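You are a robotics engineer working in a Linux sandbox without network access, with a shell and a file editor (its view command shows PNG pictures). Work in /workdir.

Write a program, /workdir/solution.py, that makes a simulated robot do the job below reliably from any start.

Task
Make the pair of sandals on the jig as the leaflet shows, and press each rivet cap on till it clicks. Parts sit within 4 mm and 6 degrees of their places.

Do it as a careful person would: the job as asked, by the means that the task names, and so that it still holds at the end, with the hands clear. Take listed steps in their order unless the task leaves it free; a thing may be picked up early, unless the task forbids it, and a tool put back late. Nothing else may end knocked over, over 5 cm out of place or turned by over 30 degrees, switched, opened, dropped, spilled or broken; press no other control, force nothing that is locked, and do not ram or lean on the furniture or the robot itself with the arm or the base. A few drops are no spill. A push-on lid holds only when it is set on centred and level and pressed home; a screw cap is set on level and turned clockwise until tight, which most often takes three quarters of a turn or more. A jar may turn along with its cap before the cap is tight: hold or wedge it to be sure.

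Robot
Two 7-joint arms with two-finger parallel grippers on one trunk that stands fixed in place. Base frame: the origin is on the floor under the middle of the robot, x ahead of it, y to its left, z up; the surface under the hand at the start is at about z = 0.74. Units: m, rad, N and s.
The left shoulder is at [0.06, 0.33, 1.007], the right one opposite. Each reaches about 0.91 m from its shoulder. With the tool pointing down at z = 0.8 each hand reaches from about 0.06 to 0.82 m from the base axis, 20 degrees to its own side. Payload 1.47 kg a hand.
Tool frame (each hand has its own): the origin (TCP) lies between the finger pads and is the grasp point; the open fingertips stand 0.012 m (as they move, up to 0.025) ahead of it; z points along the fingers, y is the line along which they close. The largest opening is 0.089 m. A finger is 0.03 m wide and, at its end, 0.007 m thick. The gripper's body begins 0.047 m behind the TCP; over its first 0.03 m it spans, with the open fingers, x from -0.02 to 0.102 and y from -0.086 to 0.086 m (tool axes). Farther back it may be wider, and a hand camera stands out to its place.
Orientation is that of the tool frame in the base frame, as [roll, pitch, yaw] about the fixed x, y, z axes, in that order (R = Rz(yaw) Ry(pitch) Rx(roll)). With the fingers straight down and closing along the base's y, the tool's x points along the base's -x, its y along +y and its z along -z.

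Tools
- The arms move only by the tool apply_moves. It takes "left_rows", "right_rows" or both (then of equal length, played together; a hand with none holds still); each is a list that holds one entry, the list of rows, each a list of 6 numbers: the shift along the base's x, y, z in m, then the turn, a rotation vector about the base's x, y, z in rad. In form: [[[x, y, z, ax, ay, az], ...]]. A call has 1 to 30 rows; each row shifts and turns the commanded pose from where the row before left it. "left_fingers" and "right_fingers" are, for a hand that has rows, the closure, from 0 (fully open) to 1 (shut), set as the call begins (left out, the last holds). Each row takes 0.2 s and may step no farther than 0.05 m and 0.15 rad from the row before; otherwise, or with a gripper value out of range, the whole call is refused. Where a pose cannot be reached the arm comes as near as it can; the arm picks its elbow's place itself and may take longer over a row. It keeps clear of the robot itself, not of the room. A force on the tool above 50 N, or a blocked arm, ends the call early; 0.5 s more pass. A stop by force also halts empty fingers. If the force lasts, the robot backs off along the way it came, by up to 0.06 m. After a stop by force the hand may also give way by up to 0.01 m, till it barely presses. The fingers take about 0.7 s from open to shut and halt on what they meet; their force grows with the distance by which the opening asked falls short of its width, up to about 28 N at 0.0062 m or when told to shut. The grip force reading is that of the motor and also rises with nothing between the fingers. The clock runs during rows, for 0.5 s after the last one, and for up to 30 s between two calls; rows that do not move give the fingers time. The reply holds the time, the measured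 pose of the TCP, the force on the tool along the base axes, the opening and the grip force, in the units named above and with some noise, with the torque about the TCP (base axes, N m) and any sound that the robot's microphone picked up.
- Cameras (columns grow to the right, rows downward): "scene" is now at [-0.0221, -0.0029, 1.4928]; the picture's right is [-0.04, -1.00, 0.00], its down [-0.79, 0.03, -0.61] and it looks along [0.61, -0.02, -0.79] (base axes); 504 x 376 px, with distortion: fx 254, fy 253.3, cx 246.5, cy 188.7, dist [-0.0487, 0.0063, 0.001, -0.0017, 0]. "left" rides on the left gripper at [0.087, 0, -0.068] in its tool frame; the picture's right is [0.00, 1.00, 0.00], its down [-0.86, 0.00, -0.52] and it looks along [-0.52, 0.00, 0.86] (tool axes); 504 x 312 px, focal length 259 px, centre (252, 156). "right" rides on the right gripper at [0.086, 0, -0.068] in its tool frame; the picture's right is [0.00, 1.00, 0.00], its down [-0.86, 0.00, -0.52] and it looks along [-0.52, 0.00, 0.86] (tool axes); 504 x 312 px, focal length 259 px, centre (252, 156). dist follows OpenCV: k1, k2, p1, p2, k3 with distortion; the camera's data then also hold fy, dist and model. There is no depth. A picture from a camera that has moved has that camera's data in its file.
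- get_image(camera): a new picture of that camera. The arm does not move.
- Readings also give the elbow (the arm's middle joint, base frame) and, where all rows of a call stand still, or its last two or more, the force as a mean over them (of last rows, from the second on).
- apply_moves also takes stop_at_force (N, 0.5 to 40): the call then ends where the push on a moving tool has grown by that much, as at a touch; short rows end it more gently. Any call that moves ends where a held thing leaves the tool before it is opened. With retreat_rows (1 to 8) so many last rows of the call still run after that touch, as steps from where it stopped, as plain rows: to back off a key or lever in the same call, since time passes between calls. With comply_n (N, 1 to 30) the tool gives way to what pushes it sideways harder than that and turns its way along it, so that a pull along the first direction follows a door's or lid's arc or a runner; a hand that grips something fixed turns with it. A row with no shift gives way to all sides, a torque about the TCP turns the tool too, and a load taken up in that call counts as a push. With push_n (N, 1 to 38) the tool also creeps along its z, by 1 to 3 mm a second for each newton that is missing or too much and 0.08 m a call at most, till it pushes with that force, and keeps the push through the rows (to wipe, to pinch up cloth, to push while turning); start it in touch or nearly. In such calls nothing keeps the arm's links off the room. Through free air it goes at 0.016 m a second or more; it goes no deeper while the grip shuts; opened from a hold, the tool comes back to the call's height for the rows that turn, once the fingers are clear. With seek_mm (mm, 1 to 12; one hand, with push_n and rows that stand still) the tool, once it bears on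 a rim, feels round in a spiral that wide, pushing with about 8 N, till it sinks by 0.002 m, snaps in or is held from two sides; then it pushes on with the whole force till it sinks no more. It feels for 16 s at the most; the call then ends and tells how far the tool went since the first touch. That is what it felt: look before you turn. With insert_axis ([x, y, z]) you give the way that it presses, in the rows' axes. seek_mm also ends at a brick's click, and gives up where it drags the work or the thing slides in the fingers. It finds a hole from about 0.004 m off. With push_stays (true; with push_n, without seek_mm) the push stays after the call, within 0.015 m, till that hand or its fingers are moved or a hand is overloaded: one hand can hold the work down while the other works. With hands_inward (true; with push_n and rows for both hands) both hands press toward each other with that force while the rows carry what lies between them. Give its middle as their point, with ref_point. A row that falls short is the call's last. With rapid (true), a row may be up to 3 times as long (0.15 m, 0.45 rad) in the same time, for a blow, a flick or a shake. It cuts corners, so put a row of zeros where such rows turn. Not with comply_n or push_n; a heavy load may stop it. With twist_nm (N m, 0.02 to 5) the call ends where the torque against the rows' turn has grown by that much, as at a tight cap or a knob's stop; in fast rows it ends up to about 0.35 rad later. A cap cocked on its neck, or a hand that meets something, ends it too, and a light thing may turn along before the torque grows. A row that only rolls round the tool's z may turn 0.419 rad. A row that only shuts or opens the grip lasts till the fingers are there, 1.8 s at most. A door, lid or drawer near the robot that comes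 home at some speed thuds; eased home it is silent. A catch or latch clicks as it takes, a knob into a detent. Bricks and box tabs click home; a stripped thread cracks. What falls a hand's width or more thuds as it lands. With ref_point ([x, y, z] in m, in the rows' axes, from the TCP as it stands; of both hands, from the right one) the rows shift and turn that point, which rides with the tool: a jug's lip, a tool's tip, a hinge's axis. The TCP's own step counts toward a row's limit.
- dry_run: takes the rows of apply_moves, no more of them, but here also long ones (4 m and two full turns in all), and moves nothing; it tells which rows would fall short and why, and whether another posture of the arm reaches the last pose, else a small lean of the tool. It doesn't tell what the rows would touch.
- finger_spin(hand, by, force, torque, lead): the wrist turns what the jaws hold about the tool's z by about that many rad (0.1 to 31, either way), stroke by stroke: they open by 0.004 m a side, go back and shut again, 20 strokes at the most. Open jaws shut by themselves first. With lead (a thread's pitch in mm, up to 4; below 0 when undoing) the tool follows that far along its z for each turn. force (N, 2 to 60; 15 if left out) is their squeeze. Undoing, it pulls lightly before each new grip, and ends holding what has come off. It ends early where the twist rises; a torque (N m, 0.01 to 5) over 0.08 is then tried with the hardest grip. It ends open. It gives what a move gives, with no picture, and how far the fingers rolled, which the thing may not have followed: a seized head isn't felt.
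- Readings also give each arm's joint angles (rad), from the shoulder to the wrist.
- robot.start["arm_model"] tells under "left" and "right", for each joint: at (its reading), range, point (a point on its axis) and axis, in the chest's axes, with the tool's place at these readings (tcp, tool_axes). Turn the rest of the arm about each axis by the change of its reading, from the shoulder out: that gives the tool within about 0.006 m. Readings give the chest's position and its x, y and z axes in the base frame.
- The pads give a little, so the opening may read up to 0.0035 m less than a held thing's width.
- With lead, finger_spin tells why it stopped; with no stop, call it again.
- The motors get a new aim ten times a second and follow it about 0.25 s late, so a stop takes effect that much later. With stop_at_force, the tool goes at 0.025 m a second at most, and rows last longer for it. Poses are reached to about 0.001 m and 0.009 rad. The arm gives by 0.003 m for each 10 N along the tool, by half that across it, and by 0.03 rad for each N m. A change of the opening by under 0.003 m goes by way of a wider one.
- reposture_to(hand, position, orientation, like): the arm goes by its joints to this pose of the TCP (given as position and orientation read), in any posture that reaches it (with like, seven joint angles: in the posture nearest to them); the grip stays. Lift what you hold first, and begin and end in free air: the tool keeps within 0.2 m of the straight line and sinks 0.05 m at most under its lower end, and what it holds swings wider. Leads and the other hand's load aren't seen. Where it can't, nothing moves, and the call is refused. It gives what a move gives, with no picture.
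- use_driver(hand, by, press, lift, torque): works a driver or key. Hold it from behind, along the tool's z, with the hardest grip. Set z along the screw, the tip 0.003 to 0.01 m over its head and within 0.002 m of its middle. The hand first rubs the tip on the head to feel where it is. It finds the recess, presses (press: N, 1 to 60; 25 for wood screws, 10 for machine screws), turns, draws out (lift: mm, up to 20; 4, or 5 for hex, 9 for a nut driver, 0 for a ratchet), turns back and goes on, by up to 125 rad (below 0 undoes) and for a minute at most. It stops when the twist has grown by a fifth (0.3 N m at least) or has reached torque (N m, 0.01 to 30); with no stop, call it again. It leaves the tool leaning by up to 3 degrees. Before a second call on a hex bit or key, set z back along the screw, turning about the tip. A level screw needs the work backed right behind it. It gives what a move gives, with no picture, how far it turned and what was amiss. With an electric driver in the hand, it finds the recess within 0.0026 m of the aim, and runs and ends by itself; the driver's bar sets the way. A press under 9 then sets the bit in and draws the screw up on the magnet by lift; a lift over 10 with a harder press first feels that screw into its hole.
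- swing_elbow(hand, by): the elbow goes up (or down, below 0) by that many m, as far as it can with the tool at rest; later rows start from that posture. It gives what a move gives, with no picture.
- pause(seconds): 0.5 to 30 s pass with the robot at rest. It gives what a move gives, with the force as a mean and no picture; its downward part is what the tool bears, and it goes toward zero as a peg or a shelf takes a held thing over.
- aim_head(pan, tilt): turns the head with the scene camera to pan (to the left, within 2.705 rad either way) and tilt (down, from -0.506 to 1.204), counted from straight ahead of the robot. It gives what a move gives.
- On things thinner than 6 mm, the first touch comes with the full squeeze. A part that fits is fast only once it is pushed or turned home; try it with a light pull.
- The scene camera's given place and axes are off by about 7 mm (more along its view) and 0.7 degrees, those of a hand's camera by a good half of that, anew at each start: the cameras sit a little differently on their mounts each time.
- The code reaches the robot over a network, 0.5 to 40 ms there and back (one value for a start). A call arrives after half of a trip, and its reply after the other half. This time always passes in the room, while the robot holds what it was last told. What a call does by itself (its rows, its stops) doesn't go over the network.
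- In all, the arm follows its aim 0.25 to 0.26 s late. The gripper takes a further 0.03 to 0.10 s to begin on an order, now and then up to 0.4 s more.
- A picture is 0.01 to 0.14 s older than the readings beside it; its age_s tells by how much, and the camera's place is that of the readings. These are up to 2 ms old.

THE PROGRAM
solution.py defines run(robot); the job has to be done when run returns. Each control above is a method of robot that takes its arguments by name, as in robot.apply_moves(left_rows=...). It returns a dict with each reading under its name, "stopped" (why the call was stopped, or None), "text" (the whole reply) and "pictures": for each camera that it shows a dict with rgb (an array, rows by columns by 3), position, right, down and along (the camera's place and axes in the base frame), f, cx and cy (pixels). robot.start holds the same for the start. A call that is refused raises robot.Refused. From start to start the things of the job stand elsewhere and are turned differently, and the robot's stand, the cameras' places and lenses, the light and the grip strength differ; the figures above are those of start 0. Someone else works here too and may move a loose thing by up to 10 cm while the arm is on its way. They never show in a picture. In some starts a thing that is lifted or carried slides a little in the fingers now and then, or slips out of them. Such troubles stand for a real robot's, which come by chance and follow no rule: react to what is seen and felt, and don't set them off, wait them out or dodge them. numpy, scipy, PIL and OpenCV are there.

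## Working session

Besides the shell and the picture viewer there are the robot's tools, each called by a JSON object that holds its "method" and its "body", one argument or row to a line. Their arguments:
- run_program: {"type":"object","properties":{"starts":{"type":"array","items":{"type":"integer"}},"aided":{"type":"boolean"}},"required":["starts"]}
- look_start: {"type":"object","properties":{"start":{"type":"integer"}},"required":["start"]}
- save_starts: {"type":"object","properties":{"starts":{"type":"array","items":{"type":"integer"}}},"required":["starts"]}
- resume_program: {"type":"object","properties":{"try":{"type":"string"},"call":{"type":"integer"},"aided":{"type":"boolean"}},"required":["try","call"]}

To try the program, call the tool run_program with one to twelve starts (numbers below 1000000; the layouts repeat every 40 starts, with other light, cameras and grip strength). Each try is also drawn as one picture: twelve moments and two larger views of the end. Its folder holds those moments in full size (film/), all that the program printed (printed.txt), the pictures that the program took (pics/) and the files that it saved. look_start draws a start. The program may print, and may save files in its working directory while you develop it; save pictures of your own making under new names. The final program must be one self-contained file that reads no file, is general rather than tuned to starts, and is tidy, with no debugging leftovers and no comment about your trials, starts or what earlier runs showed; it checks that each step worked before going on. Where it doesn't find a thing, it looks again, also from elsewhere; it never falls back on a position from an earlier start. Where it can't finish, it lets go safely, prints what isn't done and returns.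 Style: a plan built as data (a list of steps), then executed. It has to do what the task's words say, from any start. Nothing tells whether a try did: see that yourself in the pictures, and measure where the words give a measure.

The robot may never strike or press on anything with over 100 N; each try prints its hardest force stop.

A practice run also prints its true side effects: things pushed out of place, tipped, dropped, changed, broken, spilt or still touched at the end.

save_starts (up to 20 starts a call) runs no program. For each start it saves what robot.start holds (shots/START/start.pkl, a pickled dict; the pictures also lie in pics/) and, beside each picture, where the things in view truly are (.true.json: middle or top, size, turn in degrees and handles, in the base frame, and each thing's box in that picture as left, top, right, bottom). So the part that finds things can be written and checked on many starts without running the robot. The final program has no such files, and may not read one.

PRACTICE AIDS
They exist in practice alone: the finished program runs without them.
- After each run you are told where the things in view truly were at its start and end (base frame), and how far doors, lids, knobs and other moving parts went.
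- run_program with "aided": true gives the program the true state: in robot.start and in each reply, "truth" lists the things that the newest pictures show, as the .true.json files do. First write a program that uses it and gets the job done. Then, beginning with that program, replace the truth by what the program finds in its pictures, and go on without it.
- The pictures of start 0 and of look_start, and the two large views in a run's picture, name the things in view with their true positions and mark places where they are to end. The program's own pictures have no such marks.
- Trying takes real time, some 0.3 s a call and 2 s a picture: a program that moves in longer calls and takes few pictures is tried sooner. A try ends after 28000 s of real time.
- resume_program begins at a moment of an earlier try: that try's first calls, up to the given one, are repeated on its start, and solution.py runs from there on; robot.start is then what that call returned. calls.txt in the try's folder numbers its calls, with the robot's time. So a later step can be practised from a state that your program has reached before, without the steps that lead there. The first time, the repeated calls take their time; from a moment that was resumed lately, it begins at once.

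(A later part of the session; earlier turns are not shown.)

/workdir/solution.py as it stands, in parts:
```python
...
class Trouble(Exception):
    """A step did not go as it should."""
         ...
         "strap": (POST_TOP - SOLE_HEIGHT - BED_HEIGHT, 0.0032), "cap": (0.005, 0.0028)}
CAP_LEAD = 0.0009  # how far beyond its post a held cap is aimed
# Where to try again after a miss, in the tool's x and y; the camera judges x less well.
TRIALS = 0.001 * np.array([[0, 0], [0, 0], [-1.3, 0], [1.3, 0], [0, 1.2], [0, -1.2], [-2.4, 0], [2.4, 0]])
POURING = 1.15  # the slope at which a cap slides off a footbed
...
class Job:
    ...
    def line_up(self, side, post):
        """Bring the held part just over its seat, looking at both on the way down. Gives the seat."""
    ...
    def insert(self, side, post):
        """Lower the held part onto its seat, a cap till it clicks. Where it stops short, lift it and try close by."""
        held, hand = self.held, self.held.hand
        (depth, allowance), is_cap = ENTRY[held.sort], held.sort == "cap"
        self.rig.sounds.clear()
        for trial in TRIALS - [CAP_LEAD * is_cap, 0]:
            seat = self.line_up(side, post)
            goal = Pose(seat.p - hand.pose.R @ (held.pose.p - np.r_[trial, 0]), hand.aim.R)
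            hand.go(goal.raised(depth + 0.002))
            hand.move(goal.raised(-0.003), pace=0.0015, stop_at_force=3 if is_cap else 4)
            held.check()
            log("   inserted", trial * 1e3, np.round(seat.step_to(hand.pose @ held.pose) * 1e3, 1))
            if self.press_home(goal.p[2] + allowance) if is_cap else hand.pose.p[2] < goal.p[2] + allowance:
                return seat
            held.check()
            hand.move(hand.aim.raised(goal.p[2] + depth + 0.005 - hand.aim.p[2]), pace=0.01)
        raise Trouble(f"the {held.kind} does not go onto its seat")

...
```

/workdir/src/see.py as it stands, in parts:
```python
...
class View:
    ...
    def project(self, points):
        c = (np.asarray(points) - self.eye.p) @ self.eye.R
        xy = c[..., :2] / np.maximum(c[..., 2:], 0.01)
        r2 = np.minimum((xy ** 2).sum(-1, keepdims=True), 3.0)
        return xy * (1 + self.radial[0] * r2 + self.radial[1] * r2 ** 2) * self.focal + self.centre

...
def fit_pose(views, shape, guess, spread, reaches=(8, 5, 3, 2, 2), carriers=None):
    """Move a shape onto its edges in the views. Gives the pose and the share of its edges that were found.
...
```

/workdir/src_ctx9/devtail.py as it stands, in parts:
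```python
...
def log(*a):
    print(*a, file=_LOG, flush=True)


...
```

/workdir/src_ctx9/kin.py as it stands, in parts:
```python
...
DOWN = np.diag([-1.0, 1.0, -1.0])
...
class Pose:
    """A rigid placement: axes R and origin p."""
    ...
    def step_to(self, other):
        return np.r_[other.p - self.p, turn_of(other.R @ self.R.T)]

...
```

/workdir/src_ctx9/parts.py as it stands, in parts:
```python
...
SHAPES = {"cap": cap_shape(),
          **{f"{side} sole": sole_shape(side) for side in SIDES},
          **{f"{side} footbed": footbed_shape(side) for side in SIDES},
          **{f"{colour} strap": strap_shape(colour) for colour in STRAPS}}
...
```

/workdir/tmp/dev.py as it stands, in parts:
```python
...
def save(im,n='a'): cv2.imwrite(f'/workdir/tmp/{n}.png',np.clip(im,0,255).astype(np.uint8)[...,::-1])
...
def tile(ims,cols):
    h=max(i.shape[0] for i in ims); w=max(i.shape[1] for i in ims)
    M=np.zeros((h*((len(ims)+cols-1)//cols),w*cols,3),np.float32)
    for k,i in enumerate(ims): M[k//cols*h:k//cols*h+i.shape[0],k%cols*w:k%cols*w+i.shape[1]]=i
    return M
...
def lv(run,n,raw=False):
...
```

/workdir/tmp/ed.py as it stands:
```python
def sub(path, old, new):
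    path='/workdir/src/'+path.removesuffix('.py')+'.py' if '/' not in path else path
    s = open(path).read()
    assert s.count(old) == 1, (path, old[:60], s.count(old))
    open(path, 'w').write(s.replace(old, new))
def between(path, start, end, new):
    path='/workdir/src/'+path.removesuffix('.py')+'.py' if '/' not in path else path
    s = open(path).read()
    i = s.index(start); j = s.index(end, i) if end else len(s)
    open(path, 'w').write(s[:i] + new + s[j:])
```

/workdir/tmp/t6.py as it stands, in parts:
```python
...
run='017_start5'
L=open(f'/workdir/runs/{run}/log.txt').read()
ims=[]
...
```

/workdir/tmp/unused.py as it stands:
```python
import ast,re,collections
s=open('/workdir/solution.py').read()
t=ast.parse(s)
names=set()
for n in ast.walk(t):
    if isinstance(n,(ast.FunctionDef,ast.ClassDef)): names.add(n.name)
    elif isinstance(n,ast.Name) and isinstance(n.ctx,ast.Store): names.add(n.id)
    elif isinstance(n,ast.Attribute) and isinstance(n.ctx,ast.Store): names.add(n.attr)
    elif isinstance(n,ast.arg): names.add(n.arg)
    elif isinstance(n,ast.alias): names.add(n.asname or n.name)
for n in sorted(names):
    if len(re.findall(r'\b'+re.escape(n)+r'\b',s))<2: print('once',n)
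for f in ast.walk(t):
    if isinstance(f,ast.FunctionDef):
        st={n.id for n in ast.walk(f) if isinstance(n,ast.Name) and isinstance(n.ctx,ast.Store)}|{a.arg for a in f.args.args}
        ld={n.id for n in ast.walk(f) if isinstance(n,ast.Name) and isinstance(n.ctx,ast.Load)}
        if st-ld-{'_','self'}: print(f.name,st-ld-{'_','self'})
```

```bash
cd /workdir && cat > tmp/q.py <<'E'
from dev import *
from parts import *
import re
ims=[]
for run in ('044_start100','044_start105'):
    L=open(f'/workdir/runs/{run}/log.txt').read()
    seg=L[L.index('== cap 1 of the right'):L.index('== cap 2 of the right')]
    hs=re.findall(r'pic v(\d+) \w+\]\n   held cap (\S+) \[.*\] \[(.*)\]',seg)
    for n,s,p in [hs[k] for k in (0,2,4,8,-1)]:
        v=lv(run,int(n)); p=np.array(p.split(),float)*1e-3
        g=Pose(p,DOWN)
        pose,sh=fit_pose([v],SHAPES['cap'],g,np.array([7e-4,3e-4,0.0015,0.1,0.3,0.003]),(6,4,3,2,2,2),[v.tool])
        print(run,n,s,round(sh,2),np.round(g.step_to(pose)*1e3,1))
        c=np.round(v.project(v.tool(p))).astype(int)
        ims.append(cv2.resize(v.rgb[c[1]-30:c[1]+30,c[0]-32:c[0]+32],None,fx=3.6,fy=3.6,interpolation=cv2.INTER_CUBIC))
save(tile(ims,5))
E
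python3 tmp/q.py
```

```text
044_start100 097 1.0 0.98 [ -0.1  -0.2  -0.1  29.4 107.2  -0. ]
044_start100 099 0.9 0.93 [  0.3   0.1   1.1  -3.3 -15.7   0. ]
044_start100 101 0.89 0.95 [  0.3   0.    0.8  -3.6 -98.7  -0. ]
044_start100 105 0.92 0.91 [   0.4    0.1    1.3    2.8 -105.6   -0. ]
044_start100 117 1.0 1.0 [   0.2   -0.1    0.3    4.4 -157.4    0. ]
044_start105 096 0.95 0.92 [ 0.1  0.1  0.5 13.  15.3  0. ]
044_start105 098 0.8 0.83 [   0.1    0.     0.1    3.2 -105.2   -0. ]
044_start105 100 1.0 1.0 [   0.2    0.1    0.2   -4.4 -164.7    0. ]
044_start105 104 0.99 1.0 [   0.3    0.1    0.5   -2.8 -136.8   -0. ]
044_start105 110 1.0 1.0 [   0.1    0.1   -0.2   -4.5 -102.8   -0. ]
```

View /workdir/tmp/a.png

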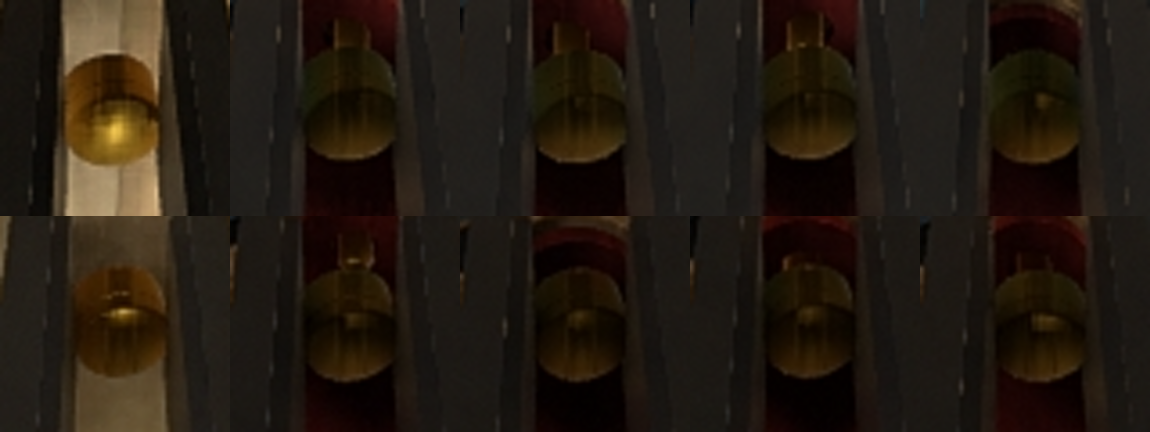

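```bash
cd /workdir && cat > tmp/q.py <<'E'
import glob,re,collections
import numpy as np
for pre in ('034','035','037','044'):
    for f in sorted(glob.glob(f'/workdir/runs/{pre}*/log.txt')):
        seq=[];z=None
        def flush():
            if any(c.startswith('o') for c in seq) or len(seq)>3: print(f.split('/')[-2],step[:16],' '.join(seq))
            seq.clear()
        for l in open(f):
            if l.startswith('==') or l.startswith('move'): 
                flush()
                if l.startswith('=='): step=l[3:28]
            m=re.match(r'   held cap \S+ \[.*\] \[(.*)\]',l)
            if m: z=np.array(m[1].split(),float)
            m=re.match(r'   pressed (\S+) (.*)',l)
            if m: seq.append(('OK' if 'snap' in m[2] else 'o' if float(m[1])<2.2 else 'x')+'%.0f'%z[2])
E
python3 tmp/q.py; ./L 044_start113 'bore\|   jig\|seen' | awk '/^==/{buf=""} {buf=buf "\n" $0} /TROUBLE the brown strap does not go/{print buf; buf=""}' | cut -c1-110 | tail -24
```

```text
== brown strap on the left sandal (step 10, call 253, cpu 68)
move left brown strap seat [0.409 0.012 0.846]
   held brown strap 0.95 [-1.2  0.   1.7  1.  -1.8  3.8] [ 5.4  0.  60.8]
   held brown strap 1.0 [ -0.4   0.   -1.4   1.  -36.4  -0.8] [ 5.   0.  59.4]
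   held brown strap 0.81 [ 0.2  0.  -0.3 -0.1 -0.8 -1.6] [ 5.2  0.1 59.1]
   inserted [0. 0.] [-0.3 -0.5 10.8  1.9 -3.  -1.7]
   held brown strap 0.78 [ -0.2   0.   -0.1  -1.8 -14.    0.8] [ 5.   0.1 59. ]
   inserted [0. 0.] [ 0.  -0.3  4.  -2.  -0.1 -1.1]
   held brown strap 0.79 [ 0.   0.  -0.   0.4  1.6 -1.7] [ 5.   0.1 59. ]
   inserted [-1.3  0. ] [ 0.6  1.4  3.9 -3.6 -0.8  0.2]
   held brown strap 0.8 [ 0.  -0.   0.1  0.5  7.9  1.2] [ 5.   0.1 59.1]
   inserted [1.3 0. ] [ 0.2 -1.1 10.8  8.5  5.9  1.1]
   held brown strap 0.82 [-0.   0.   0.  -0.5 -1.5 -2.8] [ 5.   0.1 59.1]
   inserted [0.  1.2] [-1.   0.7  3.4  1.  -6.   4.3]
   held brown strap 0.81 [-0.  -0.   0.1 -0.7 -0.8  1.9] [ 5.   0.1 59.2]
   inserted [ 0.  -1.2] [ 0.5  0.2 10.5 -3.1  6.1 -5.2]
   held brown strap 0.83 [-0.   0.  -0.   1.  -2.2 -1.8] [ 5.   0.1 59.1]
   inserted [-2.4  0. ] [-0.1  2.   3.7 -2.9 -6.2  6.3]
   held brown strap 0.82 [ 0.1  0.  -0.1 -0.7  2.2  0.9] [ 5.1  0.1 59.1]
   inserted [2.4 0. ] [ 0.8 -2.2 11.2  3.9  3.7 -3.9]
TROUBLE the brown strap does not go onto its seatTraceback (most recent call last):
  File "/workdir/tmp/q.py", line 16, in <module>
    if m: seq.append(('OK' if 'snap' in m[2] else 'o' if float(m[1])<2.2 else 'x')+'%.0f'%z[2])
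                                                         ~~~~~^^^^^^
ValueError: could not convert string to float: '['
```

```bash
cd /workdir && sed -i "s/for pre in ('034','035','037','044')/for pre in ('037','044')/" tmp/q.py && python3 tmp/q.py; cat > tmp/q2.py <<'E'
import glob,re,collections
import numpy as np
D=collections.defaultdict(list)
for f in sorted(glob.glob('/workdir/runs/037*/log.txt')+glob.glob('/workdir/runs/044*/log.txt')):
    for l in open(f):
        m=re.match(r'   held (?:left |right )?(.*?) [01]\.\d+ ',l)
        if m: kind=m[1]
        m=re.match(r'   inserted \[.*\] \[(.*)\]',l)
        if m and kind!='cap': D[kind].append(float(m[1].split()[2]))
for k,v in D.items(): print(k,np.sort(v))
E
python3 tmp/q2.py
```

```text
037_start103 cap 1 of the lef x23 x23 x23 OK23
037_start103 cap 2 of the lef o21 o20 x20 x20 x20 x20 x20 x20
037_start103 cap 1 of the rig o21 o21 o21 o21 OK21
037_start80 cap 2 of the rig o21 OK21
037_start83 cap 4 of the lef x21 o21 o21 x21 o21 x21 x21 o21
037_start96 cap 4 of the lef x24 x24 x24 o24 o24 x24 x24 o24
037_start99 cap 2 of the rig o21 o21 o21 o21 OK21
044_start100 cap 1 of the rig o25 o25 o25 o25 o25 o25 x25 x25
044_start105 cap 1 of the rig o25 o25 o25 x25 o24 o24 o24 x24
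044_start108 cap 1 of the lef o25 OK25
044_start108 cap 3 of the lef o23 o20 o20 o20 o20 o20 o20 o20
044_start82 cap 4 of the rig o25 o25 o24 OK24
044_start84 cap 1 of the lef o24 o21 x21 o21 x21 o21 o21 x21
044_start84 cap 3 of the rig x24 o23 o20 o20 x18 x18 x18 x18
sole [-0.7 -0.6 -0.4 -0.4 -0.4 -0.3 -0.3 -0.3 -0.3 -0.3 -0.3 -0.2 -0.2 -0.2
 -0.2 -0.1 -0.1 -0.1 -0.1 -0.1 -0.   0.  -0.  -0.   0.1  0.1  0.1  0.1
  0.2  0.2  0.2  0.2  0.3  0.3  0.3  0.3  0.3  0.3  0.4  0.5  0.5  0.5
  0.6  0.6  0.6  0.7  0.7  0.8  1.2  1.3  1.7  2.4  3.3  3.6  3.7  3.9
  4.4]
footbed [-0.3 -0.2 -0.2 -0.1 -0.1  0.  -0.   0.1  0.1  0.1  0.2  0.2  0.2  0.2
  0.2  0.2  0.2  0.2  0.2  0.2  0.3  0.3  0.3  0.3  0.3  0.3  0.4  0.4
  0.4  0.4  0.6  0.6  0.6  0.6  0.6  0.7  0.7  0.7  0.7  0.8  0.8  0.8
  0.8  0.8  0.9  0.9  1.   1.1  6.  12.2 15.1 15.3 15.4 15.5 15.8 15.9
 16.  16.  16.4 16.5 16.5 16.8 16.9 17.1 17.1 17.3 17.5 17.6 17.8 17.9
 17.9 17.9 18.1 18.1]
red strap [-0.4 -0.4 -0.4 -0.3 -0.3 -0.2 -0.1  0.   0.   0.   0.   0.   0.   0.1
  0.1  0.1  0.1  0.1  0.2  0.2  0.2  0.2  0.3  0.3  0.3  0.3  0.3  0.3
  0.3  0.3  0.4  0.4  0.5  0.5  0.5  0.6  0.7  0.7  0.7  0.8  0.8  0.8
  0.8  0.9  1.   1.2  1.2  1.7  2.4  3.9  4.3  5.4  5.6  5.8  6.   6.2
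  6.2  7.3  7.5  7.5  7.8  8.   8.   8.2  8.6  8.7]
brown strap [-0.8 -0.7 -0.6  0.   0.1  0.3  0.5  0.5  0.6  0.6  0.6  0.7  0.7  0.8
  0.8  0.8  0.9  0.9  0.9  1.   1.   1.   1.   1.   1.1  1.1  1.1  1.1
  1.2  1.2  1.2  1.2  1.2  1.2  1.3  1.3  1.3  1.3  1.4  1.5  1.5  1.6
  1.7  1.7  1.7  1.9  2.1  2.4  3.4  3.7  3.9  4.   5.4  5.4  5.7  5.8
  5.9  5.9  6.7  7.   7.2  7.2  7.3  7.5  7.7  8.7  9.2 10.5 10.8 10.8
 11.2]
```

```bash
cd /workdir && for r in 102 87; do echo "--- $r"; ./L 044_start$r 'bore\|   jig' | awk '/^== right sole/{p=1} /^== left footbed/{p=0} p' | cut -c1-130; done; echo --- 105;  ./L 044_start105 'bore\|   jig' | awk '/^== red strap on the left/{p=1} /^== red strap on the right/{p=0} p' | cut -c1-130
```

```text
--- 102
== right sole on the right sandal (step 5, call 91, cpu 32)
   seen right sole 0.96 [ 0.6003 -0.2511  0.7636] tilt 0  None
   seen right sole 0.95 [ 0.6003 -0.2509  0.7638] tilt 0 confirmed [0.97, 0.96]
move right right sole seat [ 0.526 -0.108  0.793]
   held right sole 0.93 [-0.4 -1.   0.3 -6.8  3.8 -3.8] [62.9 -1.  28.6]
   held right sole 0.94 [-0.  -0.   0.1  0.9 -0.3 -0.6] [62.8 -1.  28.7]
   held right sole 0.84 [ 0.1 -0.  -0.1  1.1 -0.2 -0.4] [62.9 -1.  28.6]
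   inserted [0. 0.] [  0.4   0.6   1.3   2.7 -11.8   3.6]
   check right sole 0.54 [  0.6   0.8   1.5  27.6 -13.3   2.6] high 3.6 0.87
TROUBLE the right sole does not sit right
   state 50 (at 50, call 117, cpu 34)
   seen right sole 0.96 [ 0.5911 -0.1076  0.7821] tilt 1  None
   seen right sole 0.91 [ 0.5911 -0.1075  0.7822] tilt 2 confirmed [0.96, 0.86]
move right right sole seat [ 0.526 -0.108  0.793]
   held right sole 0.89 [-1.  -0.7  0.8 -1.7 -8.9 -0. ] [62.8 -0.7 29.5]
   held right sole 0.93 [-0.1 -0.   0.1 -0.5 -0.3  0.1] [62.7 -0.8 29.6]
   held right sole 0.87 [ 0.1  0.  -0.1 -0.5 -0.2 -0.4] [62.8 -0.8 29.5]
   inserted [0. 0.] [ 0.7  0.2 -0.7  0.9  0.9  1. ]
   check right sole 0.5 [ 0.3 -0.2 -0.9 -4.7  3.  -0.5] high -0.5 0.83
   sandal [  0.5 -61.8  -4.9] -0.0008
--- 87
== right sole on the right sandal (step 5, call 86, cpu 33)
   seen right sole 0.98 [ 0.5997 -0.1504  0.7628] tilt 0  None
   seen right sole 0.96 [ 0.5998 -0.1503  0.7633] tilt 0 confirmed [0.98, 0.96]
move left right sole seat [ 0.526 -0.007  0.793]
   held right sole 0.25 [ 1.7  1.3  8.6  0.  38.2  7.1] [65.   1.3 36.3]
TROUBLE the right sole does not sit in the fingers as it should
   state 50 (at 50, call 98, cpu 35)
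   seen right sole 0.99 [ 0.5975 -0.1504  0.7638] tilt 0  None
   seen right sole 0.96 [ 0.5976 -0.1503  0.7638] tilt 0 confirmed [0.99, 0.96]
move right right sole seat [ 0.526 -0.007  0.793]
   held right sole 0.92 [ 0.6 -0.8 -0.2  2.9 -2.2  1.2] [64.7 -0.8 27.6]
   held right sole 0.92 [ 0.  -0.   0.   0.  -0.3 -0.3] [64.7 -0.9 27.6]
   held right sole 0.88 [ 0.1 -0.  -0.1  0.9 -0.1 -0.6] [64.8 -0.9 27.5]
   inserted [0. 0.] [-0.2 -1.1  3.9  0.3 -0.1 -0. ]
   held right sole 0.89 [-0.  -0.   0.1 -1.6 -1.8 -0.6] [64.8 -0.9 27.7]
   inserted [0. 0.] [ 0.3  0.6  1.7  1.8 -8.2  2.6]
   check right sole 0.52 [  0.7   0.8   1.8  24.5 -11.3   4.3] high 3.6 0.88
TROUBLE the right sole does not sit right
   state 51 (at 51, call 130, cpu 38)
   seen right sole 0.91 [ 0.5899 -0.0063  0.7818] tilt 1  None
   seen right sole 0.87 [ 0.5902 -0.0063  0.7814] tilt 1 confirmed [0.92, 0.86]
move right right sole seat [ 0.526 -0.007  0.793]
   held right sole 0.89 [  0.6  -0.3   1.4 -13.1 -12.    7.5] [63.9 -0.3 28.9]
   held right sole 0.93 [-0.1 -0.   0.1 -3.7 -0.4  0.5] [63.8 -0.3 29. ]
   held right sole 0.86 [ 0.1 -0.  -0.1  1.7 -0.5 -0.9] [63.9 -0.3 28.9]
   inserted [0. 0.] [ 0.6 -0.5 -0.2  3.6  2.3  2.7]
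   check right sole 0.49 [ 0.5  0.   0.4 -8.1 -1.4  5.3] high 0.9 0.82
   sandal [  0.8 -62.2  -3.6] 0.0052
--- 105
== red strap on the left sandal (step 8, call 178, cpu 47)
   seen red strap 0.95 [0.2446 0.3167 0.7601] tilt 6  None
   seen red strap 0.95 [0.2444 0.317  0.7596] tilt 7 confirmed [1.0, 0.99]
move left red strap seat [0.484 0.005 0.826]
   held red strap 1.0 [-0.5  0.1  4.5 -0.4 62.   0.3] [-6.9  0.1 44.6]
   held red strap 0.95 [ 0.1 -0.  -0.4  0.1  7.1  2. ] [-6.8  0.1 44.3]
   held red strap 0.96 [ 0.3  0.  -0.1  4.1  1.8 -2.2] [-6.5  0.1 44.1]
   inserted [0. 0.] [ 0.7  0.1  0.5 -0.5 -0.3  0. ]
   check red strap 0.87 [  0.4   1.    0.2 -92.    5.2  -4.5] high 5.0 0.89
TROUBLE the red strap does not sit right
   state 51 (at 51, call 204, cpu 53)
   seen red strap 0.9 [0.4841 0.0169 0.8012] tilt 3  None
   seen red strap 0.88 [0.4843 0.0159 0.8015] tilt 0 confirmed [0.92, 0.95]
move left red strap seat [0.484 0.016 0.828]
   held red strap 0.93 [-0.4  0.   0.2  6.5 -2.6 -3.5] [ 0.1  0.  41.4]
   held red strap 0.92 [-0.  -0.2  0.2  6.4  3.6  2.3] [ 0.1 -0.1 41.7]
   held red strap 0.93 [-0.  -0.   0.1  2.9 -1.7  0.6] [ 0.  -0.2 41.8]
   inserted [0. 0.] [-0.1 -0.2  5.6  2.2 -3.9 -0.4]
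   held red strap 0.95 [ 0.1 -0.  -0.1 -0.1  0.8  1.2] [ 0.1 -0.2 41.7]
   inserted [0. 0.] [-0.3  0.3  0.2 -0.5  1.3 -4. ]
   check red strap 0.89 [-0.6  0.2 -0.6  4.2  0.3 -1.7] high -0.3 0.94
```

```bash
cd /workdir && cat > tmp/e.py <<'E'
from ed import *
sub('job','''            seat = self.line_up(side, post)
            goal = Pose(seat.p''','''            seat = self.line_up(side, post)
            if is_cap and held.pose.p[2] < CAP_DEEPEST:
                raise Trouble("the cap has slid too far into the fingers")
            goal = Pose(seat.p''')
sub('job','''CAP_LEAD = 0.0009  # how far beyond its post a held cap is aimed
''','''CAP_LEAD = 0.0009  # how far beyond its post a held cap is aimed
CAP_DEEPEST = 0.0203  # with a cap nearer to the TCP than this, the fingertips would meet the strap first
''')
E
python3 tmp/e.py && python3 build.py grip,job && cp solution.py tmp/solution_final1.py && python3 tmp/unused.py; grep -n 'log(\|_mark\|pickle\|open(\|truth\|start [0-9]' solution.py; awk 'length>120' solution.py; grep -n '#' solution.py | grep -v '# ---' | cut -c1-150; tail -32 solution.py
```

```text
1891 lines
once __call__
once __matmul__
165:    return np.log((rgb[..., a] + 6) / (rgb[..., b] + 6))
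175:    "cream": lambda c: 2.2 * np.log(c[..., 2] + 10) - 1.2 * np.log(c[..., 0] + 10),
176:    "light": lambda c: np.log(c @ LUMA + 20),
1216:    return float(np.percentile(np.log((light[1] + 10) / (light[0] + 10)), 35))
115:        bulge = -0.04 * axes[:, 5]  # the forearm meets the wrist from one side
157:CAMERA = Pose([0.0865, 0.0, -0.0672], turn([0.0, -0.5437, 0.0]) @ about_z(np.pi / 2))  # in a hand's tool axes
168:# How much a white-balanced colour looks like each material, from 0 to 1.
427:# Sandal axes: x from heel to toe, y to the left, z up from the underside. Outlines are the left foot's, in 0.1 mm.
455:STRAPS = {  # half span, height and width of the arch; place along the sandal; half distance of the holes
460:BOARD_X, BOARD_SIDE, BOARD_HEIGHT = (-0.2, 0.13), 0.4, 0.009  # like the table's edges, counted from the jig
715:    for darkest in (0, 110) if kind == "cap" else (0,):  # dark wood, such as the jig's side, has the hue of brass
808:        return cap.score - 30 * afloat - 0.02 * is_upright(cap)  # a lying cap's shadow rounds its outline
860:        self.heading, self.shunned = None, []  # where a hand was last sent, and where that went wrong
861:        self.berth = 0.0  # more room for the rack, once an arm has touched something
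1123:    low = POCKET_DEPTH + 0.0015 if thing.sort == "sole" else 0.002  # a sole sinks into its pocket
1230:# For each sort of part: how far it sinks onto its seat, and how far above the seat it may stop.
1233:CAP_LEAD = 0.0009  # how far beyond its post a held cap is aimed
1234:CAP_DEEPEST = 0.0203  # with a cap nearer to the TCP than this, the fingertips would meet the strap first
1235:# Where to try again after a miss, in the tool's x and y; the camera judges x less well.
1237:POURING = 1.15  # the slope at which a cap slides off a footbed
1255:        self.suspects = []  # the sandals on which a dropped cap may lie, the likelier first
1256:        self.lifted = None  # the sandal that is out of its pocket to free such a cap
1545:        for delay in (0.2, 0.0, 0.5, 0.8):  # the turn begins once the thing is away from the table's edge and the rack
1673:            in_the_way = on_jig(self.rig.jig, thing.middle) != (kind == "cap")  # a cap there can wait till last
1808:            back *= min(1, 0.09 / max(np.linalg.norm(back), 0.01))  # a slip is noticed a moment late
    steps = [("find the jig", Job.locate_jig)]
    steps += [(f"set up the {side} camera", Job.calibrate, side) for side in ("right", "left")]
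    steps += [("look over the parts", Job.survey)]
    for part in ("{} sole", "{} footbed", "red strap", "brown strap"):
        steps += [(f"{part.format(side)} on the {side} sandal", Job.fit, part.format(side), side) for side in SIDES]
    steps += [(f"cap {post + 1} of the {side} sandal", Job.fit, "cap", side, post)
              for side in SIDES for post in range(len(POSTS))]
    return steps + [("take the hands away", Job.withdraw)]


def carry_out(job, name, action, *arguments):
    """Try a step till it has worked, putting things in order after each setback. Tells whether it has."""
    job.rig.shunned, job.rig.berth = [], 0.0
    for attempt in range(ATTEMPTS):
        job.setbacks = attempt
        try:
            action(job, *arguments)
            return True
        except Trouble as trouble:
            print(f"{name}: {trouble}")
        with suppress(Trouble):
            job.recover()
    return False


def run(robot):
    job = Job(robot)
    left_over = list(dropwhile(lambda step: carry_out(job, *step), plan()))
    if left_over:
        with suppress(Trouble):
            job.withdraw()
    print("Not done: " + "; ".join(step[0] for step in left_over) if left_over else "Both sandals are made.")
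```

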